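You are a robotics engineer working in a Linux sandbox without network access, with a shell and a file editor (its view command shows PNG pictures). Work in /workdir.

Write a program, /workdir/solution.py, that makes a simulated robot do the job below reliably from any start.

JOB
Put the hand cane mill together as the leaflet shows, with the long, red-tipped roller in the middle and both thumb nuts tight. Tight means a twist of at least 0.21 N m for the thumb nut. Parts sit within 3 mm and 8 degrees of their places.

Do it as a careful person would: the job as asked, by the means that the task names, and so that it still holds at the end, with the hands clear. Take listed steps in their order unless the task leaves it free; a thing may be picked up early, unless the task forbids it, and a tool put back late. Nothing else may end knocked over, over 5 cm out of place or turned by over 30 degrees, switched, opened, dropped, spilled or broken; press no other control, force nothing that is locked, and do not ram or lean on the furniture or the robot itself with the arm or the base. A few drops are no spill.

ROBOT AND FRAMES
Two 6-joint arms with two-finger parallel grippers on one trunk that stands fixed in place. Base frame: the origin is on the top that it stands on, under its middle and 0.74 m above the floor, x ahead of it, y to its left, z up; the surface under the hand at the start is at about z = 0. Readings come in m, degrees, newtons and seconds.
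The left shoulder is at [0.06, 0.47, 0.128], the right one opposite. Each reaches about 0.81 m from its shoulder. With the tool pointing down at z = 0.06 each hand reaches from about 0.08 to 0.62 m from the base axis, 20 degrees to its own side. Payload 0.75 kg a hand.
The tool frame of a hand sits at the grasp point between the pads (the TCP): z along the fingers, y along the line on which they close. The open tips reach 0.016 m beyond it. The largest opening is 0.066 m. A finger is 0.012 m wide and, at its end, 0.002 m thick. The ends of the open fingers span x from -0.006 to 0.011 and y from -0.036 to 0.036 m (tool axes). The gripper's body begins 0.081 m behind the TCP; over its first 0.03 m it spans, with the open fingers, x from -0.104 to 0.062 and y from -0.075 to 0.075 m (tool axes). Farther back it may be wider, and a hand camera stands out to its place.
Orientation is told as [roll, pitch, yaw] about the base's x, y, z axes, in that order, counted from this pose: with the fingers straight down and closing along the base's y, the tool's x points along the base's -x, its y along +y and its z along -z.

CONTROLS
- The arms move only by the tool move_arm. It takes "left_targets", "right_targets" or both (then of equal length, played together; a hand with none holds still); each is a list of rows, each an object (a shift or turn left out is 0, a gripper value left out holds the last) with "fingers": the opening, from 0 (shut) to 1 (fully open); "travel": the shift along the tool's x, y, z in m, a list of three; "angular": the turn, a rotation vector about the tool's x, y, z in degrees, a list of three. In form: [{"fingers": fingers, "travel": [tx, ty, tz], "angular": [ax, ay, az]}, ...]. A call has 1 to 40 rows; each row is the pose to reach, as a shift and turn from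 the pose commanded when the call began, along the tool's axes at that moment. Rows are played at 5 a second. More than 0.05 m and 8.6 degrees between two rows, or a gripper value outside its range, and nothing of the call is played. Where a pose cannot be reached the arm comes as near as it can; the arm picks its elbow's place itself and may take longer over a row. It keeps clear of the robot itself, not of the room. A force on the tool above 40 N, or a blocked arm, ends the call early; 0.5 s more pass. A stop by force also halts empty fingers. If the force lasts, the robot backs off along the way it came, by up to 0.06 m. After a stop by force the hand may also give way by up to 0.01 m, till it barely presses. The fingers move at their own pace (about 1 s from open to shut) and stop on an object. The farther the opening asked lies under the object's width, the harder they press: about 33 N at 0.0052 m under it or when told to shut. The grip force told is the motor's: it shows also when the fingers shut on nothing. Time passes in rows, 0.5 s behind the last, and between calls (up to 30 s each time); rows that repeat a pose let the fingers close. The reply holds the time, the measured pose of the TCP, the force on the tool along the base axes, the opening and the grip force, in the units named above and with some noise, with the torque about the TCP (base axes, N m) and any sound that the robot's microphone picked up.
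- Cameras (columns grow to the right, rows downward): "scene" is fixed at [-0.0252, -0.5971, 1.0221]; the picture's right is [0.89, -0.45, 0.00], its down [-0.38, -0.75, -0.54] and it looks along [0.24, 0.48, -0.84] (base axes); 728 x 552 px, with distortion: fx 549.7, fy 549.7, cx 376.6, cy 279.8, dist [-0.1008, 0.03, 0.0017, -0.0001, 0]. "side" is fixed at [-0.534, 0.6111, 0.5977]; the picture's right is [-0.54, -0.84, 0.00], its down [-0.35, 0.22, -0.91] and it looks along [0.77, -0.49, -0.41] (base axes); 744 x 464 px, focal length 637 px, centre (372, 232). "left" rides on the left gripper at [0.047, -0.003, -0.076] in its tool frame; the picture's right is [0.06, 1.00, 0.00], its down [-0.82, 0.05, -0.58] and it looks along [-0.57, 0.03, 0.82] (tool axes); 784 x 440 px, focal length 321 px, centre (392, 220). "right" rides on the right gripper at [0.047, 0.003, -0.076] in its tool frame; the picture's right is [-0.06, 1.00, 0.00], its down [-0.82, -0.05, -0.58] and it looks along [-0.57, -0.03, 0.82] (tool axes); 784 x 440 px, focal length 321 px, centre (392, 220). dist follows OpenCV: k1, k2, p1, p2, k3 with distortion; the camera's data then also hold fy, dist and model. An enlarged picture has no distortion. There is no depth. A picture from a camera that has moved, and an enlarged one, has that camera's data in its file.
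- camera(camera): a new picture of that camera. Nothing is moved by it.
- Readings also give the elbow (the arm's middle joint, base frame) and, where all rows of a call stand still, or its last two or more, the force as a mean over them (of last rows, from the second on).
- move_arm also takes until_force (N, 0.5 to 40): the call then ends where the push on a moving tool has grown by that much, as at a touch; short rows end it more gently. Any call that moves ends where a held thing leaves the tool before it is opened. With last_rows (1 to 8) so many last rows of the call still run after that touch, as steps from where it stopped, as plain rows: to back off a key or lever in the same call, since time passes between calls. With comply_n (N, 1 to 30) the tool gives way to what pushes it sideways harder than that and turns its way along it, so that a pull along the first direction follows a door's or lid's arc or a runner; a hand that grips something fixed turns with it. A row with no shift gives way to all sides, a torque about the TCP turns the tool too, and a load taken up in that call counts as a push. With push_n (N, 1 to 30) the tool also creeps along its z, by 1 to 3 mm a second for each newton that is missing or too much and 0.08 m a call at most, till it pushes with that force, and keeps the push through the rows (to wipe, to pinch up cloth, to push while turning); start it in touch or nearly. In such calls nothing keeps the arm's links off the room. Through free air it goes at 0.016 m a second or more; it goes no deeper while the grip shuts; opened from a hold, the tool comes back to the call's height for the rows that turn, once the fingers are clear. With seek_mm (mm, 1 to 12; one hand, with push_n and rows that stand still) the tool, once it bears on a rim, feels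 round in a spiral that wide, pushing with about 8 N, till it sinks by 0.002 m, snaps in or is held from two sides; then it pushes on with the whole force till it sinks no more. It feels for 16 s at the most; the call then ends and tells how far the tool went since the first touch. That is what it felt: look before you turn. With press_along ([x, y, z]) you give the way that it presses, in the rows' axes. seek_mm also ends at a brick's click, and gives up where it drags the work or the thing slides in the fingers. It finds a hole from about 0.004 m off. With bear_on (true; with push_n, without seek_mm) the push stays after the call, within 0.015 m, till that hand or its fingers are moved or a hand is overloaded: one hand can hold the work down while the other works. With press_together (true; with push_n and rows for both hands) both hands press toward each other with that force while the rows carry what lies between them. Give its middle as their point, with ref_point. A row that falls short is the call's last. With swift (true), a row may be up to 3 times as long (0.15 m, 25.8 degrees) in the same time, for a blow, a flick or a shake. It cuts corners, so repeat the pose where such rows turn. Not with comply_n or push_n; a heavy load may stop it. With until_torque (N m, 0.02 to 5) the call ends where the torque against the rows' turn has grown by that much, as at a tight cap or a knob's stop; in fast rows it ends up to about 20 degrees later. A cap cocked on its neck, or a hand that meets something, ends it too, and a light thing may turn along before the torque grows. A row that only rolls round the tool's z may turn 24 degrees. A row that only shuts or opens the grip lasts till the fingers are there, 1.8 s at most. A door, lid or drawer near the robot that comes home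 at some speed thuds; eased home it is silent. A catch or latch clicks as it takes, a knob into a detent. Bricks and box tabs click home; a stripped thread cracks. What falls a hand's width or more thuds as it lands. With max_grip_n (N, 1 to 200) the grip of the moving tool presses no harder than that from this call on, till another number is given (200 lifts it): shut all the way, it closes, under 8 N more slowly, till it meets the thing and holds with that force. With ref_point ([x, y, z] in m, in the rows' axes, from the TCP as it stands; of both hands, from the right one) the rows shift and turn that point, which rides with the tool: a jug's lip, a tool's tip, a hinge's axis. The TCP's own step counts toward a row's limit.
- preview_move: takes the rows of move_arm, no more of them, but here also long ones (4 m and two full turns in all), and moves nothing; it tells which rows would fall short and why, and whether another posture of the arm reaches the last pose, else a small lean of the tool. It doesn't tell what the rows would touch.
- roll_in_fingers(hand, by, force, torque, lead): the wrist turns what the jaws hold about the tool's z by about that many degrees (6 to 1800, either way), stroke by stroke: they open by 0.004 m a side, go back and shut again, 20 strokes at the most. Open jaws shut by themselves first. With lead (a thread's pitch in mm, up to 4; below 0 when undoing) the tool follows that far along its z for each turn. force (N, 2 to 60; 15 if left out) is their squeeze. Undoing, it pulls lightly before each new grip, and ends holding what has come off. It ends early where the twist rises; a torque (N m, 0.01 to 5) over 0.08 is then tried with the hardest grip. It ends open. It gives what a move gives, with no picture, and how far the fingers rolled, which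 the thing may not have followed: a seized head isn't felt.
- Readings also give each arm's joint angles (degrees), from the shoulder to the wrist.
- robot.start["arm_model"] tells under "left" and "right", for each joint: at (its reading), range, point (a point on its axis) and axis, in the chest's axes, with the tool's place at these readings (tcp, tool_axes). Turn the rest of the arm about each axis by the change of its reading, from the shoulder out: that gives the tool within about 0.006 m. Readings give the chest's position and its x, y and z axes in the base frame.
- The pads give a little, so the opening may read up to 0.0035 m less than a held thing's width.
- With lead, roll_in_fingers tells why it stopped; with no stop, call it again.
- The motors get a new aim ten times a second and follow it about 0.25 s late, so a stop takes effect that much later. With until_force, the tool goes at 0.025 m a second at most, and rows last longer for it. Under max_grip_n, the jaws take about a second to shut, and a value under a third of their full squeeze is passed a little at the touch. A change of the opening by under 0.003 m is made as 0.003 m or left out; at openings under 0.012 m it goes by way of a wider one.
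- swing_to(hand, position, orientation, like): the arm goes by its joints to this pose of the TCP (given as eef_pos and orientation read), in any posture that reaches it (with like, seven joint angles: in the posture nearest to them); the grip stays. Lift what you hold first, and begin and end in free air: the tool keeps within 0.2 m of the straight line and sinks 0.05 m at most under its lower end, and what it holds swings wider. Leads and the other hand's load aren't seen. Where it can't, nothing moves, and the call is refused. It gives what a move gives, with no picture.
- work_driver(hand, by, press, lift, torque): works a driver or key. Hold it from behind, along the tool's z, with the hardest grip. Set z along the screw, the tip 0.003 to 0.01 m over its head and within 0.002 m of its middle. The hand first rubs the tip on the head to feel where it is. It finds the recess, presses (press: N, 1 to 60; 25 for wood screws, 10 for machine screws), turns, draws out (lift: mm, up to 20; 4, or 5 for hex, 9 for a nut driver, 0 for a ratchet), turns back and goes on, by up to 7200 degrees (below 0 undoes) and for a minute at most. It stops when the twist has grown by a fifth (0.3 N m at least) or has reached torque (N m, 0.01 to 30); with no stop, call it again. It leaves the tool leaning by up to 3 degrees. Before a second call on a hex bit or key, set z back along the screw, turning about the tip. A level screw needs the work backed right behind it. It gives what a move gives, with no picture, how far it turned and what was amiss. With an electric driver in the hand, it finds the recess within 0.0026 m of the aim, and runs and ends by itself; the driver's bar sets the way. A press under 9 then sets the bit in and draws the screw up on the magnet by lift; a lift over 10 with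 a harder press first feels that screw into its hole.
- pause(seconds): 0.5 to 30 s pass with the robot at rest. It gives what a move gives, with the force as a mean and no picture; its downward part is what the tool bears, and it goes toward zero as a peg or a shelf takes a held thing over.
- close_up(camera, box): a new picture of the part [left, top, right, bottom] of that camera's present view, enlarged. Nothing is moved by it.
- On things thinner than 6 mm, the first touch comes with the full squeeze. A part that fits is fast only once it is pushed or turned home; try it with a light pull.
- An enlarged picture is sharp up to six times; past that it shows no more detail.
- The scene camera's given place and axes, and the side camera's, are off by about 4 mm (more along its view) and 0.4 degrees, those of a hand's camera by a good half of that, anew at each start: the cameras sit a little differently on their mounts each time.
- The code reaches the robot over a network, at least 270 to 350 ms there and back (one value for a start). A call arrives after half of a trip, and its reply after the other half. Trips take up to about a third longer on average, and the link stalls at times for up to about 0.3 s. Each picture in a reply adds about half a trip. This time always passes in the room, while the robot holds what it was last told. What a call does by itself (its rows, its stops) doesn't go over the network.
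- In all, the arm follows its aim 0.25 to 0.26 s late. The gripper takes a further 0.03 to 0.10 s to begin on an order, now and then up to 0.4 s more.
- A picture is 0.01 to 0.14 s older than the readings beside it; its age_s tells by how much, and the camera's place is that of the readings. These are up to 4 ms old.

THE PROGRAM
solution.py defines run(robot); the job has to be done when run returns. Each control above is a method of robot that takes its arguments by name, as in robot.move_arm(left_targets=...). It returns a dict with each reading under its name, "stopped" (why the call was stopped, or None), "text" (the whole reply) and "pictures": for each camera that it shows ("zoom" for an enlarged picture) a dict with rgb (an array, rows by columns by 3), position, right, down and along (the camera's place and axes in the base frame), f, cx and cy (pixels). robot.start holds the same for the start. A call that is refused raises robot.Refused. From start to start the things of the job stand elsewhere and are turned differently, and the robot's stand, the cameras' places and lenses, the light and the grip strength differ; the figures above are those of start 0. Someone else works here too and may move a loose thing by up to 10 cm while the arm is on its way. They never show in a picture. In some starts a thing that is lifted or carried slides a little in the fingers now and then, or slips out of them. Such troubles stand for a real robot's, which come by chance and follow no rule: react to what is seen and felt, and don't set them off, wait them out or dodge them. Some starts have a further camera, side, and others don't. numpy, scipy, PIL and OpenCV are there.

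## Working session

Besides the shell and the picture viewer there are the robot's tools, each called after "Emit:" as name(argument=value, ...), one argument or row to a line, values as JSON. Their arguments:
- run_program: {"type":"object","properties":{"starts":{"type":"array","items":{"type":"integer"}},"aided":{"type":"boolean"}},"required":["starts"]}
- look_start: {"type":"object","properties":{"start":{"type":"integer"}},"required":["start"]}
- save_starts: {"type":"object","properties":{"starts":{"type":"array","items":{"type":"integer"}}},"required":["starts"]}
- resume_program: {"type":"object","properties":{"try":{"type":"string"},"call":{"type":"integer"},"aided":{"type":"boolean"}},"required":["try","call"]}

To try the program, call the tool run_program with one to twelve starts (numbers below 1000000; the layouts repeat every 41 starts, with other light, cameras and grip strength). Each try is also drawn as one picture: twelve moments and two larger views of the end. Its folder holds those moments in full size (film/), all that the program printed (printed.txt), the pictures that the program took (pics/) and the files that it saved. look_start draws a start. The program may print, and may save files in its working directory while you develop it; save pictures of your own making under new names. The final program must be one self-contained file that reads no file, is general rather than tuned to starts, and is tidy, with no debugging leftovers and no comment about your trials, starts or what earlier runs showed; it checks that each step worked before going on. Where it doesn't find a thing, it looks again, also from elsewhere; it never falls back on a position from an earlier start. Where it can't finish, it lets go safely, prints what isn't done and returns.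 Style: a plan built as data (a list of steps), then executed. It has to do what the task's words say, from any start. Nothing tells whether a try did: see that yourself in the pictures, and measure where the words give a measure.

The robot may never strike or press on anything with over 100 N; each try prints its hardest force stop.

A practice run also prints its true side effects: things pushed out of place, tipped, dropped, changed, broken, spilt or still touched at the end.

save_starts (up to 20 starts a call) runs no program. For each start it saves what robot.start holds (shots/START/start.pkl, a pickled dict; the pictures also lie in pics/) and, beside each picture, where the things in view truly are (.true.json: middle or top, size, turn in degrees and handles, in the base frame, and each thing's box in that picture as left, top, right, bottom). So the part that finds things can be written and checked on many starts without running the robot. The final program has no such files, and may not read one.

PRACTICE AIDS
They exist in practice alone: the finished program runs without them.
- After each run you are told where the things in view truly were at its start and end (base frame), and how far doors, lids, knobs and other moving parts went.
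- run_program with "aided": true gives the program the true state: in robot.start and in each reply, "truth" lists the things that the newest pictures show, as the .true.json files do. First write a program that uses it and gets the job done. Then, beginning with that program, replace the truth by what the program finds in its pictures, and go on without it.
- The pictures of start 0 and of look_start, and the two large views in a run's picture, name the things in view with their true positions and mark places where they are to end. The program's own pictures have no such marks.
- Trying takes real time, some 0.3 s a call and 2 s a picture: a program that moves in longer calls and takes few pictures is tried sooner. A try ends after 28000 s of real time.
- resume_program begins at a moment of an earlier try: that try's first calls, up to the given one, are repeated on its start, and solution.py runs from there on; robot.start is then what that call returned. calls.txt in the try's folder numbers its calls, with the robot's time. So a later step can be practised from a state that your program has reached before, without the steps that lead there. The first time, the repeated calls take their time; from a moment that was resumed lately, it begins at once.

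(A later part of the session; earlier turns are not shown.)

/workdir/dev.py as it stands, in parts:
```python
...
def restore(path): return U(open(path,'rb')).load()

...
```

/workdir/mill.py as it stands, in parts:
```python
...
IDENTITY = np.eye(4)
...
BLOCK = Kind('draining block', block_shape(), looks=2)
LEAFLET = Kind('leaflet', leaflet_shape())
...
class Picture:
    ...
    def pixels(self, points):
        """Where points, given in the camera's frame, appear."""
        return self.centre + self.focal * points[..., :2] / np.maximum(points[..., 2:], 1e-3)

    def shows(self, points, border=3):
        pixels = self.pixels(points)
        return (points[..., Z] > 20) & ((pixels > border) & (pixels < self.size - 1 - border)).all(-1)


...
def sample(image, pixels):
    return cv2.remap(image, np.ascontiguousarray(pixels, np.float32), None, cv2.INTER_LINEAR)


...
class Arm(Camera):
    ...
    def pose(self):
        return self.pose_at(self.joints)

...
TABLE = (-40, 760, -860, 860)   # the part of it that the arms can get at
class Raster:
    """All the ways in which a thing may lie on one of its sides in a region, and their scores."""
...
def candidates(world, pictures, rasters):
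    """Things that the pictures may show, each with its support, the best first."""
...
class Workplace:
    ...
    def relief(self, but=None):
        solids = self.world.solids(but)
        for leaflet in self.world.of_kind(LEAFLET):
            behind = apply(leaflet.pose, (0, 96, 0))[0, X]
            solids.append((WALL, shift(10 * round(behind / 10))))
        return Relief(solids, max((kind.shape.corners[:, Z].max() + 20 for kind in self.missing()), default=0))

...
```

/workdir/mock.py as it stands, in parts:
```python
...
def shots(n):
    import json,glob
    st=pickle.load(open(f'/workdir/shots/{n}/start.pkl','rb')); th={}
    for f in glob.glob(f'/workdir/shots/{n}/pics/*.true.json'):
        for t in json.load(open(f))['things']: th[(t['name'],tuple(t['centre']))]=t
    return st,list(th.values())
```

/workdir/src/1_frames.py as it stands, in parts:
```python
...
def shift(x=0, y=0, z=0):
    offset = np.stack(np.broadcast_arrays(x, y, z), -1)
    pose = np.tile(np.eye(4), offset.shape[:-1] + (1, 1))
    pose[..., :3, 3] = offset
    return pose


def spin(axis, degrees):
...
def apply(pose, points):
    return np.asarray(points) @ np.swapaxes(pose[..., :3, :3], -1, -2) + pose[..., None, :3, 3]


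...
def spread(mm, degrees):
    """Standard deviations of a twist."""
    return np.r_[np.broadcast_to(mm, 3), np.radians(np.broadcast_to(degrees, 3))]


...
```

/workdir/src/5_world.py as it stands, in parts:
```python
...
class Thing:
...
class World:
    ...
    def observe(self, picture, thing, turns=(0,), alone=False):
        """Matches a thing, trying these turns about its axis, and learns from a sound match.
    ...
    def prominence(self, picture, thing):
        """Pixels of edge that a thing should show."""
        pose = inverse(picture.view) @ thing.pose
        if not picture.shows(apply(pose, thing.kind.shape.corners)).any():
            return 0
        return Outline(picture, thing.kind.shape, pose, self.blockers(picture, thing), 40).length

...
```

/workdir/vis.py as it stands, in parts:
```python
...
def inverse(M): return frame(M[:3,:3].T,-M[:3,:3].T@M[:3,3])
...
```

Emit:
run_program(
  starts=[0,1,2,4,6,7,8,9,13,16,21,24],
)

```text
start 0: the program ran to its end; ended at 228 s after 78 calls; force stops 0; side effects: none; picture: runs/034_start0/film.png
truly, at the start (base frame, m): bronze bush middle [0.373, 0.018, 0.009], turned 149.0 degrees; short roller middle [0.332, 0.163, 0.064], turned 153.0 degrees; gear middle [0.127, -0.335, 0.011], turned -112.0 degrees; bronze bush middle [0.534, 0.148, 0.009], turned -43.0 degrees; long roller middle [0.217, 0.014, 0.075], turned 69.0 degrees; gear middle [0.533, -0.42, 0.011], turned -72.0 degrees; bronze bush middle [0.148, 0.285, 0.009], turned -95.0 degrees; short roller middle [0.313, 0.47, 0.064], turned 42.0 degrees; gear middle [0.128, -0.056, 0.011], turned -36.0 degrees; spacer tube middle [0.425, 0.175, 0.062], turned -90.0 degrees; spacer tube middle [0.425, 0.125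, 0.062], turned -90.0 degrees; bridge plate middle [0.444, -0.167, 0.006], turned 91.0 degrees; crank middle [0.321, -0.42, 0.037], turned -91.0 degrees; thumb nut middle [0.122, -0.195, 0.009], turned 17.0 degrees; thumb nut middle [0.215, -0.457, 0.009], turned 165.0 degrees; draining block middle [0.425, 0.265, 0.02], turned -90.0 degrees
truly, at the end (base frame, m): bronze bush middle [0.373, 0.018, 0.009], turned 149.0 degrees; short roller middle [0.332, 0.163, 0.064], turned 153.0 degrees; gear middle [0.127, -0.335, 0.011], turned -112.0 degrees; bronze bush middle [0.534, 0.148, 0.009], turned -43.0 degrees; long roller middle [0.217, 0.014, 0.075], turned 69.0 degrees; gear middle [0.533, -0.42, 0.011], turned -72.0 degrees; bronze bush middle [0.148, 0.285, 0.009], turned -95.0 degrees; short roller middle [0.313, 0.47, 0.064], turned 42.0 degrees; gear middle [0.128, -0.056, 0.011], turned -36.0 degrees; spacer tube middle [0.425, 0.175, 0.062], turned -90.0 degrees; spacer tube middle [0.425, 0.125, 0.062], turned -90.0 degrees; bridge plate middle [0.444, -0.167, 0.006], turned 91.0 degrees; crank middle [0.321, -0.42, 0.037], turned -91.0 degrees; thumb nut middle [0.122, -0.195, 0.009], turned 17.0 degrees; thumb nut middle [0.215, -0.457, 0.009], turned 165.0 degrees
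[304.37 -46.4   -0.01] [('leaflet', array([ 627.38, -104.96,    0.1 ])), ('draining block', array([287.81, 676.28,  -0.06]))]
[301.36 -50.48  -0.01]
78 11.030461576

start 1: the program ran to its end; ended at 219 s after 80 calls; force stops 0; side effects: none; picture: runs/034_start1/film.png
truly, at the start (base frame, m): bronze bush middle [0.18, 0.163, 0.009], turned 107.0 degrees; short roller middle [0.537, 0.328, 0.024], turned -96.0 degrees; gear middle [0.43, -0.239, 0.011], turned 128.0 degrees; bronze bush middle [0.302, 0.335, 0.009], turned 151.0 degrees; long roller middle [0.217, 0.093, 0.075], turned -71.0 degrees; gear middle [0.096, -0.22, 0.011], turned -125.0 degrees; bronze bush middle [0.169, 0.006, 0.009], turned -147.0 degrees; short roller middle [0.558, 0.375, 0.064], turned 158.0 degrees; gear middle [0.348, -0.359, 0.011], turned -169.0 degrees; spacer tube middle [0.407, 0.188, 0.062], turned -92.0 degrees; spacer tube middle [0.405, 0.138, 0.062], turned -92.0 degrees; bridge plate middle [0.399, -0.041, 0.006], turned -89.0 degrees; crank middle [0.479, -0.386, 0.037], turned 172.0 degrees; thumb nut middle [0.347, -0.24, 0.009], turned 79.0 degrees; thumb nut middle [0.226, -0.261, 0.009], turned 158.0 degrees; draining block middle [0.411, 0.278, 0.02], turned -92.0 degrees
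truly, at the end (base frame, m): bronze bush middle [0.18, 0.163, 0.009], turned 107.0 degrees; short roller middle [0.537, 0.328, 0.024], turned -96.0 degrees; gear middle [0.43, -0.239, 0.011], turned 128.0 degrees; bronze bush middle [0.302, 0.335, 0.009], turned 151.0 degrees; long roller middle [0.217, 0.093, 0.075], turned -71.0 degrees; gear middle [0.096, -0.22, 0.011], turned -125.0 degrees; bronze bush middle [0.169, 0.006, 0.009], turned -147.0 degrees; short roller middle [0.558, 0.375, 0.064], turned 158.0 degrees; gear middle [0.348, -0.359, 0.011], turned -169.0 degrees; spacer tube middle [0.407, 0.188, 0.062], turned -92.0 degrees; spacer tube middle [0.405, 0.138, 0.062], turned -92.0 degrees; bridge plate middle [0.399, -0.041, 0.006], turned -89.0 degrees; crank middle [0.479, -0.386, 0.037], turned 172.0 degrees; thumb nut middle [0.347, -0.24, 0.009], turned 79.0 degrees; thumb nut middle [0.226, -0.261, 0.009], turned 158.0 degrees; draining block middle [0.411, 0.278, 0.02], turned -92.0 degrees
[295.87 -56.98  -0.  ] [('leaflet', array([ 603.99, -509.01,   -0.  ])), ('draining block', array([406.12, 271.56,  -0.  ]))]
[299.17 -52.13  -0.  ]
80 10.085714927

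start 2: the program ran to its end; ended at 217 s after 75 calls; force stops 0; side effects: none; picture: runs/034_start2/film.png
truly, at the start (base frame, m): bronze bush middle [0.415, 0.315, 0.009], turned 77.0 degrees; short roller middle [0.561, 0.412, 0.064], turned -6.0 degrees; gear middle [0.227, -0.045, 0.011], turned 73.0 degrees; bronze bush middle [0.283, 0.347, 0.009], turned -38.0 degrees; long roller middle [0.257, 0.477, 0.024], turned -67.0 degrees; gear middle [0.331, -0.084, 0.011], turned 78.0 degrees; bronze bush middle [0.205, 0.496, 0.012], turned -131.0 degrees; short roller middle [0.282, 0.582, 0.064], turned -14.0 degrees; gear middle [0.481, 0.017, 0.011], turned -116.0 degrees; spacer tube middle [0.406, 0.432, 0.062], turned -85.0 degrees; spacer tube middle [0.411, 0.382, 0.062], turned -85.0 degrees; bridge plate middle [0.143, 0.193, 0.006], turned -86.0 degrees; crank middle [0.469, -0.199, 0.037], turned 112.0 degrees; thumb nut middle [0.192, 0.029, 0.009], turned -5.0 degrees; thumb nut middle [0.041, -0.25, 0.009], turned -81.0 degrees; draining block middle [0.399, 0.522, 0.02], turned -85.0 degrees
truly, at the end (base frame, m): bronze bush middle [0.415, 0.315, 0.009], turned 77.0 degrees; short roller middle [0.561, 0.412, 0.064], turned -6.0 degrees; gear middle [0.227, -0.045, 0.011], turned 73.0 degrees; bronze bush middle [0.283, 0.347, 0.009], turned -38.0 degrees; long roller middle [0.257, 0.477, 0.024], turned -67.0 degrees; gear middle [0.331, -0.084, 0.011], turned 78.0 degrees; bronze bush middle [0.205, 0.496, 0.012], turned -131.0 degrees; short roller middle [0.282, 0.582, 0.064], turned -14.0 degrees; gear middle [0.481, 0.017, 0.011], turned -116.0 degrees; spacer tube middle [0.406, 0.432, 0.062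], turned -85.0 degrees; spacer tube middle [0.411, 0.382, 0.062], turned -85.0 degrees; bridge plate middle [0.143, 0.193, 0.006], turned -86.0 degrees; crank middle [0.469, -0.199, 0.037], turned 112.0 degrees; thumb nut middle [0.192, 0.029, 0.009], turned -5.0 degrees; thumb nut middle [0.041, -0.25, 0.009], turned -81.0 degrees; draining block middle [0.399, 0.522, 0.02], turned -85.0 degrees
[298.11 154.91   0.  ] [('leaflet', array([626.12, 127.63,   0.12])), ('draining block', array([399.04, 527.18,  -0.  ]))]
[295.33 151.24   0.  ]
75 9.789890748

start 4: the program ran to its end; ended at 223 s after 80 calls; force stops 0; side effects: none; picture: runs/034_start4/film.png
truly, at the start (base frame, m): bronze bush middle [0.226, 0.059, 0.009], turned -90.0 degrees; short roller middle [0.592, 0.135, 0.064], turned 140.0 degrees; gear middle [0.337, -0.575, 0.011], turned 94.0 degrees; bronze bush middle [0.431, 0.397, 0.009], turned -32.0 degrees; long roller middle [0.312, 0.094, 0.075], turned 65.0 degrees; gear middle [0.239, -0.363, 0.011], turned -106.0 degrees; bronze bush middle [0.36, 0.345, 0.009], turned -115.0 degrees; short roller middle [0.535, 0.308, 0.064], turned 126.0 degrees; gear middle [0.481, -0.493, 0.011], turned 63.0 degrees; spacer tube middle [0.415, 0.046, 0.062], turned -86.0 degrees; spacer tube middle [0.418, -0.004, 0.062], turned -86.0 degrees; bridge plate middle [0.44, -0.185, 0.006], turned -101.0 degrees; crank middle [0.36, -0.44, 0.037], turned -54.0 degrees; thumb nut middle [0.034, -0.293, 0.009], turned -57.0 degrees; thumb nut middle [0.268, -0.525, 0.009], turned 113.0 degrees; draining block middle [0.409, 0.136, 0.02], turned -86.0 degrees
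truly, at the end (base frame, m): bronze bush middle [0.226, 0.059, 0.009], turned -90.0 degrees; short roller middle [0.592, 0.135, 0.064], turned 140.0 degrees; gear middle [0.337, -0.575, 0.011], turned 94.0 degrees; bronze bush middle [0.431, 0.397, 0.009], turned -32.0 degrees; long roller middle [0.312, 0.094, 0.075], turned 65.0 degrees; gear middle [0.239, -0.363, 0.011], turned -106.0 degrees; bronze bush middle [0.36, 0.345, 0.009], turned -115.0 degrees; short roller middle [0.535, 0.308, 0.064], turned 126.0 degrees; gear middle [0.481, -0.493, 0.011], turned 63.0 degrees; spacer tube middle [0.415, 0.046, 0.062], turned -86.0 degrees; spacer tube middle [0.418, -0.004, 0.062], turned -86.0 degrees; bridge plate middle [0.44, -0.185, 0.006], turned -101.0 degrees; crank middle [0.36, -0.44, 0.037], turned -54.0 degrees; thumb nut middle [0.034, -0.293, 0.009], turned -57.0 degrees; thumb nut middle [0.268, -0.525, 0.009], turned 113.0 degrees
[ 302.77 -151.16   -0.  ] [('leaflet', array([ 642.94, -132.68,    0.12])), ('draining block', array([292.51, 557.4 ,  -0.02]))]
[ 300.62 -152.07   -0.  ]
80 10.983097577

start 6: the program ran to its end; ended at 226 s after 79 calls; force stops 0; side effects: none; picture: runs/034_start6/film.png
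truly, at the start (base frame, m): bronze bush middle [0.142, 0.012, 0.009], turned -48.0 degrees; short roller middle [0.547, 0.357, 0.024], turned -89.0 degrees; gear middle [0.28, -0.326, 0.011], turned 21.0 degrees; bronze bush middle [0.192, 0.446, 0.009], turned -66.0 degrees; long roller middle [0.293, 0.175, 0.024], turned 97.0 degrees; gear middle [0.176, -0.273, 0.011], turned -17.0 degrees; bronze bush middle [0.508, 0.279, 0.009], turned -50.0 degrees; short roller middle [0.577, 0.402, 0.064], turned -125.0 degrees; gear middle [0.349, -0.484, 0.011], turned 93.0 degrees; spacer tube middle [0.425, 0.225, 0.062], turned -90.0 degrees; spacer tube middle [0.425, 0.175, 0.062], turned -90.0 degrees; bridge plate middle [0.47, -0.045, 0.006], turned -99.0 degrees; crank middle [0.512, -0.317, 0.037], turned -156.0 degrees; thumb nut middle [0.203, 0.068, 0.009], turned 132.0 degrees; thumb nut middle [0.208, -0.36, 0.009], turned 68.0 degrees; draining block middle [0.425, 0.315, 0.02], turned -90.0 degrees
truly, at the end (base frame, m): bronze bush middle [0.142, 0.012, 0.009], turned -48.0 degrees; short roller middle [0.547, 0.357, 0.024], turned -89.0 degrees; gear middle [0.28, -0.326, 0.011], turned 21.0 degrees; bronze bush middle [0.192, 0.446, 0.009], turned -66.0 degrees; long roller middle [0.293, 0.175, 0.024], turned 97.0 degrees; gear middle [0.176, -0.273, 0.011], turned -17.0 degrees; bronze bush middle [0.508, 0.279, 0.009], turned -50.0 degrees; short roller middle [0.577, 0.402, 0.064], turned -125.0 degrees; gear middle [0.349, -0.484, 0.011], turned 93.0 degrees; spacer tube middle [0.425, 0.225, 0.062], turned -90.0 degrees; spacer tube middle [0.425, 0.175, 0.062], turned -90.0 degrees; bridge plate middle [0.47, -0.045, 0.006], turned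 -99.0 degrees; crank middle [0.512, -0.317, 0.037], turned -156.0 degrees; thumb nut middle [0.203, 0.068, 0.009], turned 132.0 degrees; thumb nut middle [0.208, -0.36, 0.009], turned 68.0 degrees; draining block middle [0.425, 0.315, 0.02], turned -90.0 degrees
[299.76  -2.    -0.  ] [('leaflet', array([649.98,  10.2 ,  -0.03])), ('draining block', array([424.19, 313.93,  -0.  ]))]
[299.13  -1.45  -0.  ]
79 12.117055437

start 7: the program ran to its end; ended at 214 s after 75 calls; force stops 0; side effects: none; picture: runs/034_start7/film.png
truly, at the start (base frame, m): bronze bush middle [0.165, 0.291, 0.009], turned -110.0 degrees; short roller middle [0.304, 0.456, 0.064], turned -1.0 degrees; gear middle [0.195, -0.132, 0.011], turned 129.0 degrees; bronze bush middle [0.23, 0.232, 0.009], turned 91.0 degrees; long roller middle [0.286, 0.236, 0.024], turned -103.0 degrees; gear middle [0.156, -0.007, 0.011], turned -36.0 degrees; bronze bush middle [0.651, 0.418, 0.009], turned 164.0 degrees; short roller middle [0.238, 0.587, 0.064], turned 94.0 degrees; gear middle [0.107, -0.191, 0.011], turned 128.0 degrees; spacer tube middle [0.432, 0.289, 0.062], turned -92.0 degrees; spacer tube middle [0.43, 0.239, 0.062], turned -92.0 degrees; bridge plate middle [0.48, 0.059, 0.006], turned -84.0 degrees; crank middle [0.475, -0.324, 0.037], turned 9.0 degrees; thumb nut middle [0.39, -0.124, 0.009], turned -36.0 degrees; thumb nut middle [0.458, -0.208, 0.009], turned 44.0 degrees; draining block middle [0.436, 0.379, 0.02], turned -92.0 degrees
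truly, at the end (base frame, m): bronze bush middle [0.165, 0.291, 0.009], turned -110.0 degrees; short roller middle [0.304, 0.456, 0.064], turned -1.0 degrees; gear middle [0.195, -0.132, 0.011], turned 129.0 degrees; bronze bush middle [0.23, 0.232, 0.009], turned 91.0 degrees; long roller middle [0.286, 0.236, 0.024], turned -103.0 degrees; gear middle [0.156, -0.007, 0.011], turned -36.0 degrees; bronze bush middle [0.651, 0.418, 0.009], turned 164.0 degrees; short roller middle [0.238, 0.587, 0.064], turned 94.0 degrees; gear middle [0.107, -0.191, 0.011], turned 128.0 degrees; spacer tube middle [0.432, 0.289, 0.062], turned -92.0 degrees; spacer tube middle [0.43, 0.239, 0.062], turned -92.0 degrees; bridge plate middle [0.48, 0.059, 0.006], turned -84.0 degrees; crank middle [0.475, -0.324, 0.037], turned 9.0 degrees; thumb nut middle [0.39, -0.124, 0.009], turned -36.0 degrees; thumb nut middle [0.458, -0.208, 0.009], turned 44.0 degrees; draining block middle [0.436, 0.379, 0.02], turned -92.0 degrees
[295.56  58.1   -0.  ] [('leaflet', array([636.09,  -3.77,  -0.09]))]
[299.42  52.79  -0.  ]
75 10.253353665

start 8: the program ran to its end; ended at 229 s after 79 calls; force stops 0; side effects: none; picture: runs/034_start8/film.png
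truly, at the start (base frame, m): bronze bush middle [0.342, 0.1, 0.009], turned -173.0 degrees; short roller middle [0.339, 0.299, 0.064], turned 82.0 degrees; gear middle [0.127, -0.035, 0.011], turned -17.0 degrees; bronze bush middle [0.135, 0.044, 0.009], turned -73.0 degrees; long roller middle [0.222, 0.274, 0.075], turned -39.0 degrees; gear middle [0.303, -0.455, 0.011], turned 2.0 degrees; bronze bush middle [0.162, 0.199, 0.009], turned 135.0 degrees; short roller middle [0.33, 0.393, 0.064], turned -73.0 degrees; gear middle [0.281, -0.541, 0.011], turned -30.0 degrees; spacer tube middle [0.445, 0.201, 0.062], turned -89.0 degrees; spacer tube middle [0.446, 0.151, 0.062], turned -89.0 degrees; bridge plate middle [0.436, -0.118, 0.006], turned -100.0 degrees; crank middle [0.502, -0.348, 0.037], turned 143.0 degrees; thumb nut middle [0.133, -0.112, 0.009], turned 23.0 degrees; thumb nut middle [0.173, -0.31, 0.009], turned 171.0 degrees; draining block middle [0.443, 0.291, 0.02], turned -89.0 degrees
truly, at the end (base frame, m): bronze bush middle [0.342, 0.1, 0.009], turned -173.0 degrees; short roller middle [0.339, 0.299, 0.064], turned 82.0 degrees; gear middle [0.127, -0.035, 0.011], turned -17.0 degrees; bronze bush middle [0.135, 0.044, 0.009], turned -73.0 degrees; long roller middle [0.222, 0.274, 0.075], turned -39.0 degrees; gear middle [0.303, -0.455, 0.011], turned 2.0 degrees; bronze bush middle [0.162, 0.199, 0.009], turned 135.0 degrees; short roller middle [0.33, 0.393, 0.064], turned -73.0 degrees; gear middle [0.281, -0.541, 0.011], turned -30.0 degrees; spacer tube middle [0.445, 0.201, 0.062], turned -89.0 degrees; spacer tube middle [0.446, 0.151, 0.062], turned -89.0 degrees; bridge plate middle [0.436, -0.118, 0.006], turned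 -100.0 degrees; crank middle [0.502, -0.348, 0.037], turned 143.0 degrees; thumb nut middle [0.133, -0.112, 0.009], turned 23.0 degrees; thumb nut middle [0.173, -0.31, 0.009], turned 171.0 degrees
[304.25 -54.5   -0.01] [('leaflet', array([634.  , -11.25,   0.13])), ('draining block', array([ -37.33, -225.49,    0.02]))]
[302.16 -52.73  -0.01]
79 10.784880237

start 9: the program ran to its end; ended at 214 s after 78 calls; force stops 0; side effects: none; picture: runs/034_start9/film.png
truly, at the start (base frame, m): bronze bush middle [0.061, 0.282, 0.009], turned -62.0 degrees; short roller middle [0.324, 0.57, 0.024], turned 78.0 degrees; gear middle [0.211, -0.051, 0.011], turned 165.0 degrees; bronze bush middle [0.244, 0.524, 0.009], turned 104.0 degrees; long roller middle [0.162, 0.156, 0.075], turned 22.0 degrees; gear middle [0.112, -0.268, 0.011], turned -61.0 degrees; bronze bush middle [0.228, 0.457, 0.009], turned -80.0 degrees; short roller middle [0.476, 0.759, 0.024], turned -13.0 degrees; gear middle [0.234, -0.273, 0.011], turned 94.0 degrees; spacer tube middle [0.416, 0.417, 0.062], turned -102.0 degrees; spacer tube middle [0.405, 0.368, 0.062], turned -102.0 degrees; bridge plate middle [0.445, 0.182, 0.006], turned -96.0 degrees; crank middle [0.422, -0.172, 0.037], turned -54.0 degrees; thumb nut middle [0.421, -0.014, 0.009], turned 46.0 degrees; thumb nut middle [0.307, -0.105, 0.009], turned 127.0 degrees; draining block middle [0.435, 0.505, 0.02], turned -102.0 degrees
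truly, at the end (base frame, m): bronze bush middle [0.061, 0.282, 0.009], turned -62.0 degrees; short roller middle [0.324, 0.57, 0.024], turned 78.0 degrees; gear middle [0.211, -0.051, 0.011], turned 165.0 degrees; bronze bush middle [0.244, 0.524, 0.009], turned 104.0 degrees; long roller middle [0.162, 0.156, 0.075], turned 22.0 degrees; gear middle [0.112, -0.268, 0.011], turned -61.0 degrees; bronze bush middle [0.228, 0.457, 0.009], turned -80.0 degrees; short roller middle [0.476, 0.759, 0.024], turned -13.0 degrees; gear middle [0.234, -0.273, 0.011], turned 94.0 degrees; spacer tube middle [0.416, 0.417, 0.062], turned -102.0 degrees; spacer tube middle [0.405, 0.368, 0.062], turned -102.0 degrees; bridge plate middle [0.445, 0.182, 0.006], turned -96.0 degrees; crank middle [0.422, -0.172, 0.037], turned -54.0 degrees; thumb nut middle [0.421, -0.014, 0.009], turned 46.0 degrees; thumb nut middle [0.307, -0.105, 0.009], turned 127.0 degrees; draining block middle [0.435, 0.505, 0.02], turned -102.0 degrees
[298.31 142.19  -0.01] [('leaflet', array([641.76, 223.7 ,   0.1 ])), ('draining block', array([429.64, 217.76,  -0.06]))]
[301.83 146.67  -0.01]
78 10.467291318

start 13: the program ran to its end; ended at 215 s after 77 calls; force stops 0; side effects: none; picture: runs/034_start13/film.png
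truly, at the start (base frame, m): bronze bush middle [0.4, 0.238, 0.009], turned 68.0 degrees; short roller middle [0.256, 0.14, 0.064], turned 72.0 degrees; gear middle [0.373, -0.335, 0.011], turned -40.0 degrees; bronze bush middle [0.158, 0.363, 0.009], turned -162.0 degrees; long roller middle [0.12, 0.079, 0.075], turned -32.0 degrees; gear middle [0.087, -0.072, 0.011], turned -90.0 degrees; bronze bush middle [0.11, 0.276, 0.009], turned -158.0 degrees; short roller middle [0.451, 0.393, 0.024], turned -91.0 degrees; gear middle [0.262, -0.458, 0.011], turned -2.0 degrees; spacer tube middle [0.325, 0.175, 0.062], turned -90.0 degrees; spacer tube middle [0.325, 0.125, 0.062], turned -90.0 degrees; bridge plate middle [0.372, -0.064, 0.006], turned -89.0 degrees; crank middle [0.022, -0.28, 0.037], turned 147.0 degrees; thumb nut middle [0.293, 0.041, 0.009], turned -18.0 degrees; thumb nut middle [0.347, -0.235, 0.009], turned -3.0 degrees; draining block middle [0.325, 0.265, 0.02], turned -90.0 degrees
truly, at the end (base frame, m): bronze bush middle [0.4, 0.238, 0.009], turned 68.0 degrees; short roller middle [0.256, 0.14, 0.064], turned 72.0 degrees; gear middle [0.373, -0.335, 0.011], turned -40.0 degrees; bronze bush middle [0.158, 0.363, 0.009], turned -162.0 degrees; long roller middle [0.12, 0.079, 0.075], turned -32.0 degrees; gear middle [0.087, -0.072, 0.011], turned -90.0 degrees; bronze bush middle [0.11, 0.276, 0.009], turned -158.0 degrees; short roller middle [0.451, 0.393, 0.024], turned -91.0 degrees; gear middle [0.262, -0.458, 0.011], turned -2.0 degrees; spacer tube middle [0.325, 0.175, 0.062], turned -90.0 degrees; spacer tube middle [0.325, 0.125, 0.062], turned -90.0 degrees; bridge plate middle [0.372, -0.064, 0.006], turned -89.0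 degrees; crank middle [0.022, -0.28, 0.037], turned 147.0 degrees; thumb nut middle [0.293, 0.041, 0.009], turned -18.0 degrees; thumb nut middle [0.347, -0.235, 0.009], turned -3.0 degrees; draining block middle [0.325, 0.265, 0.02], turned -90.0 degrees
[194.76 -55.94  -0.  ] [('leaflet', array([531.27, -23.85,   0.09]))]
[201.74 -48.72  -0.  ]
77 10.261759527

start 16: the program ran to its end; ended at 223 s after 80 calls; force stops 0; side effects: none; picture: runs/034_start16/film.png
truly, at the start (base frame, m): bronze bush middle [0.229, 0.269, 0.009], turned -132.0 degrees; short roller middle [0.251, 0.192, 0.064], turned 155.0 degrees; gear middle [0.029, -0.093, 0.011], turned 113.0 degrees; bronze bush middle [0.22, 0.116, 0.009], turned 87.0 degrees; long roller middle [0.234, 0.047, 0.075], turned -95.0 degrees; gear middle [0.078, -0.236, 0.011], turned -46.0 degrees; bronze bush middle [0.139, 0.306, 0.009], turned 146.0 degrees; short roller middle [0.24, 0.406, 0.064], turned -175.0 degrees; gear middle [0.211, -0.642, 0.011], turned -151.0 degrees; spacer tube middle [0.34, 0.053, 0.062], turned -90.0 degrees; spacer tube middle [0.34, 0.003, 0.062], turned -90.0 degrees; bridge plate middle [0.382, -0.189, 0.006], turned -88.0 degrees; crank middle [0.31, -0.422, 0.037], turned -90.0 degrees; thumb nut middle [0.25, -0.363, 0.009], turned 125.0 degrees; thumb nut middle [0.385, -0.415, 0.009], turned -79.0 degrees; draining block middle [0.34, 0.143, 0.02], turned -90.0 degrees
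truly, at the end (base frame, m): bronze bush middle [0.229, 0.269, 0.009], turned -132.0 degrees; short roller middle [0.251, 0.192, 0.064], turned 155.0 degrees; gear middle [0.029, -0.093, 0.011], turned 113.0 degrees; bronze bush middle [0.22, 0.116, 0.009], turned 87.0 degrees; long roller middle [0.234, 0.047, 0.075], turned -95.0 degrees; gear middle [0.078, -0.236, 0.011], turned -46.0 degrees; bronze bush middle [0.139, 0.306, 0.009], turned 146.0 degrees; short roller middle [0.24, 0.406, 0.064], turned -175.0 degrees; gear middle [0.211, -0.642, 0.011], turned -151.0 degrees; spacer tube middle [0.34, 0.053, 0.062], turned -90.0 degrees; spacer tube middle [0.34, 0.003, 0.062], turned -90.0 degrees; bridge plate middle [0.382, -0.189, 0.006], turned -88.0 degrees; crank middle [0.31, -0.422, 0.037], turned -90.0 degrees; thumb nut middle [0.25, -0.363, 0.009], turned 125.0 degrees; thumb nut middle [0.385, -0.415, 0.009], turned -79.0 degrees
[ 201.26 -151.12    0.  ] [('leaflet', array([ 533.89, -173.16,    0.11])), ('draining block', array([685.65, 301.02,   0.01]))]
[ 196.62 -149.49    0.  ]
80 10.931525077

start 21: the program ran to its end; ended at 230 s after 78 calls; force stops 0; side effects: none; picture: runs/034_start21/film.png
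truly, at the start (base frame, m): bronze bush middle [0.186, 0.02, 0.009], turned 162.0 degrees; short roller middle [0.543, 0.119, 0.064], turned 13.0 degrees; gear middle [0.295, -0.459, 0.011], turned -119.0 degrees; bronze bush middle [0.205, 0.081, 0.009], turned 142.0 degrees; long roller middle [0.285, 0.089, 0.024], turned -86.0 degrees; gear middle [0.189, -0.618, 0.011], turned 0.0 degrees; bronze bush middle [0.191, 0.331, 0.009], turned -73.0 degrees; short roller middle [0.267, 0.232, 0.064], turned 149.0 degrees; gear middle [0.43, -0.411, 0.011], turned -15.0 degrees; spacer tube middle [0.432, 0.048, 0.062], turned -83.0 degrees; spacer tube middle [0.438, -0.002, 0.062], turned -83.0 degrees; bridge plate middle [0.433, -0.179, 0.006], turned -96.0 degrees; crank middle [0.402, -0.591, 0.037], turned 130.0 degrees; thumb nut middle [0.135, -0.337, 0.009], turned -51.0 degrees; draining block middle [0.421, 0.137, 0.02], turned -83.0 degrees; leaflet middle [0.633, -0.177, 0.133], turned -89.0 degrees
truly, at the end (base frame, m): bronze bush middle [0.186, 0.02, 0.009], turned 162.0 degrees; short roller middle [0.543, 0.119, 0.064], turned 13.0 degrees; gear middle [0.295, -0.459, 0.011], turned -119.0 degrees; bronze bush middle [0.205, 0.081, 0.009], turned 142.0 degrees; long roller middle [0.285, 0.089, 0.024], turned -86.0 degrees; gear middle [0.189, -0.618, 0.011], turned 0.0 degrees; bronze bush middle [0.191, 0.331, 0.009], turned -73.0 degrees; short roller middle [0.267, 0.232, 0.064], turned 149.0 degrees; gear middle [0.43, -0.411, 0.011], turned -15.0 degrees; spacer tube middle [0.432, 0.048, 0.062], turned -83.0 degrees; spacer tube middle [0.438, -0.002, 0.062], turned -83.0 degrees; bridge plate middle [0.433, -0.179, 0.006], turned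 -96.0 degrees; crank middle [0.402, -0.591, 0.037], turned 130.0 degrees; thumb nut middle [0.115, -0.242, 0.009], turned 78.0 degrees; thumb nut middle [0.135, -0.337, 0.009], turned -51.0 degrees
[ 298.   -151.01   -0.  ] [('leaflet', array([ 643.59, -160.76,   -0.08])), ('draining block', array([419.35, 136.81,   0.02]))]
[ 298.35 -151.4    -0.  ]
78 11.604336148

start 24: the program ran to its end; ended at 218 s after 83 calls; force stops 0; side effects: none; picture: runs/034_start24/film.png
truly, at the start (base frame, m): bronze bush middle [0.289, 0.513, 0.009], turned -122.0 degrees; short roller middle [0.325, 0.484, 0.024], turned -92.0 degrees; gear middle [0.16, 0.059, 0.011], turned -70.0 degrees; bronze bush middle [0.165, 0.207, 0.009], turned 11.0 degrees; long roller middle [0.227, 0.279, 0.075], turned 177.0 degrees; gear middle [0.185, -0.152, 0.011], turned 20.0 degrees; bronze bush middle [0.293, 0.281, 0.009], turned 62.0 degrees; short roller middle [0.56, 0.436, 0.064], turned -78.0 degrees; gear middle [0.336, -0.395, 0.011], turned 47.0 degrees; spacer tube middle [0.455, 0.266, 0.062], turned -91.0 degrees; spacer tube middle [0.454, 0.216, 0.062], turned -91.0 degrees; bridge plate middle [0.461, -0.025, 0.006], turned -82.0 degrees; crank middle [0.371, -0.24, 0.037], turned -111.0 degrees; thumb nut middle [0.149, -0.015, 0.009], turned 180.0 degrees; thumb nut middle [0.046, -0.306, 0.009], turned 146.0 degrees; draining block middle [0.457, 0.356, 0.02], turned -91.0 degrees
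truly, at the end (base frame, m): bronze bush middle [0.289, 0.513, 0.009], turned -122.0 degrees; short roller middle [0.325, 0.484, 0.024], turned -92.0 degrees; gear middle [0.16, 0.059, 0.011], turned -70.0 degrees; bronze bush middle [0.165, 0.207, 0.009], turned 11.0 degrees; long roller middle [0.227, 0.279, 0.075], turned 177.0 degrees; gear middle [0.185, -0.152, 0.011], turned 20.0 degrees; bronze bush middle [0.293, 0.281, 0.009], turned 62.0 degrees; short roller middle [0.56, 0.436, 0.064], turned -78.0 degrees; gear middle [0.336, -0.395, 0.011], turned 47.0 degrees; spacer tube middle [0.455, 0.266, 0.062], turned -91.0 degrees; spacer tube middle [0.454, 0.216, 0.062], turned -91.0 degrees; bridge plate middle [0.461, -0.025, 0.006], turned -82.0 degrees; crank middle [0.371, -0.24, 0.037], turned -111.0 degrees; thumb nut middle [0.149, -0.015, 0.009], turned 180.0 degrees; thumb nut middle [0.046, -0.306, 0.009], turned 146.0 degrees; draining block middle [0.457, 0.356, 0.02], turned -91.0 degrees
[237.93 106.05  -0.  ] [('draining block', array([452.81, 366.99,   0.02]))]
[237.93 106.05  -0.  ]
83 10.273890845
```

```bash
cd /workdir; ls -la runs/034_start0/; cat > t2.py <<'E'
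from mock import *
import mill as m, sys
def load(n):
    job=restore(glob.glob(f'/workdir/runs/{RUN}_start{n}/ck_scan.pkl')[0]); job.world.things=[job.base]; return job
import glob
RUN='034'
def desc(g): return f"({g.pose[0,3]:.0f},{g.pose[1,3]:.0f},{np.degrees(np.arctan2(g.pose[1,0],g.pose[0,0])):.0f})"
if __name__=='__main__':
  for n in map(int,sys.argv[1:]):
    job=load(n); t0=time.process_time(); out=f'{n} {len(job.pictures)} '
    res=candidates(job.world,job.pictures,[Raster(k,IDENTITY,TABLE,job.relief()) for k in (LEAFLET,BLOCK)])
    for k in (LEAFLET,BLOCK): out+=' | '+' '.join(f'{s:.2f}{desc(g)}' for s,g in [r for r in res if r[1].kind is k][:3])
    b=[t for t in shots(n)[1] if t['name']=='draining block'][0]
    print(out,b['centre'][:2],f'{time.process_time()-t0:.1f}s',flush=True)
E
python3 t2.py 0 1 2 4 6 7 > tmp/a.txt & python3 t2.py 8 9 13 16 21 > tmp/b.txt; wait; sort -n tmp/a.txt tmp/b.txt
```

```text
total 34812
drwxr-xr-x  5 agent agent     4096 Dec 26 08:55 .
drwxr-xr-x 50 agent agent     4096 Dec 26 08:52 ..
-rw-r--r--  1 agent agent     1467 Jan  1  1970 calls.txt
-rw-r--r--  1 agent agent 34228742 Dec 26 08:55 ck_scan.pkl
drwxr-xr-x  2 agent agent     4096 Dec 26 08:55 film
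-rw-r--r--  1 agent agent  1370893 Jan  1  1970 film.png
-rw-r--r--  1 agent agent     5575 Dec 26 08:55 log.txt
drwxr-xr-x  2 agent agent     4096 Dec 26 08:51 ov
drwxr-xr-x  2 agent agent     4096 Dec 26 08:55 pics
-rw-r--r--  1 agent agent      165 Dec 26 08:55 printed.txt
-rw-r--r--  1 agent agent      528 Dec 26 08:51 solution.py
0 32  | 0.47(203,465,180) 0.29(149,422,180) 0.29(68,375,180) | 0.78(428,264,-90) 0.78(428,264,90) 0.62(292,695,-0) [0.425, 0.265] 14.0s
1 32  | 0.76(180,549,-180) 0.76(327,550,-180) 0.35(287,206,88) | 0.76(412,277,88) 0.71(412,276,-92) 0.46(506,-798,-0) [0.411, 0.278] 15.0s
2 29  | 0.50(622,-361,90) 0.48(622,-339,90) 0.46(622,-415,90) | 0.71(394,523,-85) 0.48(500,869,0) 0.43(554,840,-0) [0.399, 0.522] 12.7s
4 32  | 0.49(757,-860,43) 0.49(743,-820,43) 0.48(716,-833,38) | 0.74(412,133,-87) 0.47(326,-871,-0) 0.45(364,-871,0) [0.409, 0.136] 13.2s
6 32  | 0.14(756,-684,11) 0.09(756,-644,11) 0.04(756,-671,20) | 0.77(425,314,-90) 0.46(537,-734,-0) 0.43(573,-734,0) [0.425, 0.315] 15.0s
7 30  | 0.75(638,-13,-90) 0.65(92,380,180) 0.47(536,-563,90) | 0.78(435,382,-92) 0.77(435,382,88) 0.39(527,760,6) [0.436, 0.379] 14.0s
8 31  | 0.22(-13,-833,118) 0.20(-40,-766,118) 0.19(-40,-698,136) | 0.45(500,-752,0) 0.40(540,-752,0) 0.40(702,854,-90) [0.443, 0.291] 14.8s
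9 32  | 0.42(300,-420,-0) 0.33(243,-421,-0) 0.23(662,854,166) | 0.75(437,501,78) 0.35(446,206,78) 0.35(514,206,84) [0.435, 0.505] 15.0s
13 32  | 0.56(515,463,90) 0.16(216,152,96) 0.11(608,692,136) | 0.49(692,-503,-90) 0.37(472,680,0) 0.37(419,692,1) [0.325, 0.265] 14.2s
16 32  | 0.44(479,207,90) 0.36(25,-212,90) 0.34(479,193,90) | 0.73(338,143,90) 0.66(683,333,-90) 0.64(338,144,-90) [0.34, 0.143] 13.7s
21 31  | 0.58(757,-847,34) 0.56(757,-834,43) 0.56(757,-848,21) | 0.72(419,136,-83) 0.52(497,-869,0) 0.51(519,-867,0) [0.421, 0.137] 14.1s
```

```bash
cd /workdir; cat > t3.py <<'E'
from t2 import *
job=load(7); w=job.world
L=w.add(Thing(LEAFLET,shift(638,-13)@spin(Z,-90)),spread((5,5,.1),(.1,.1,2))); B=w.add(Thing(BLOCK,shift(435,382)@spin(Z,-92)))
def rect(thing,pts,nx,ny):
    pics=sorted(job.pictures,key=lambda p:-w.prominence(p,thing)*p.shows(apply(inverse(p.view)@thing.pose,thing.kind.shape.corners)).all())[:4]
    for p in pics: r=w.observe(p,thing); print(p.camera.name,round(r.support,2),r.length)
    return [sample(p.rgb,p.pixels(apply(inverse(p.view)@thing.pose,pts)).reshape(ny,nx,2))[...,::-1] for p in pics[:2]]
u,v=np.meshgrid(np.arange(-220,220,.6),np.arange(320,-10,-.6)); d=np.array([0,158,264])/np.hypot(158,264)
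a=rect(L,(np.array([0,-96,1])+u[...,None]*[1,0,0]+v[...,None]*d).reshape(-1,3),u.shape[1],u.shape[0])
u,v=np.meshgrid(np.arange(-220,220,.6),np.arange(50,-50,-.6))
b=rect(B,np.stack([u,v,0*u+21.7],-1).reshape(-1,3),u.shape[1],u.shape[0])
cv2.imwrite('tmp/v.jpg',np.vstack([np.hstack(a),np.hstack(b)]))
E
python3 t3.py
```

```text
scene 0.83 490.0
left 0.81 260.0
left 0.92 225.0
left 0.89 165.0
scene 0.79 612.0
scene 0.77 488.0
left 0.74 418.49999999999994
side 0.66 377.5
```

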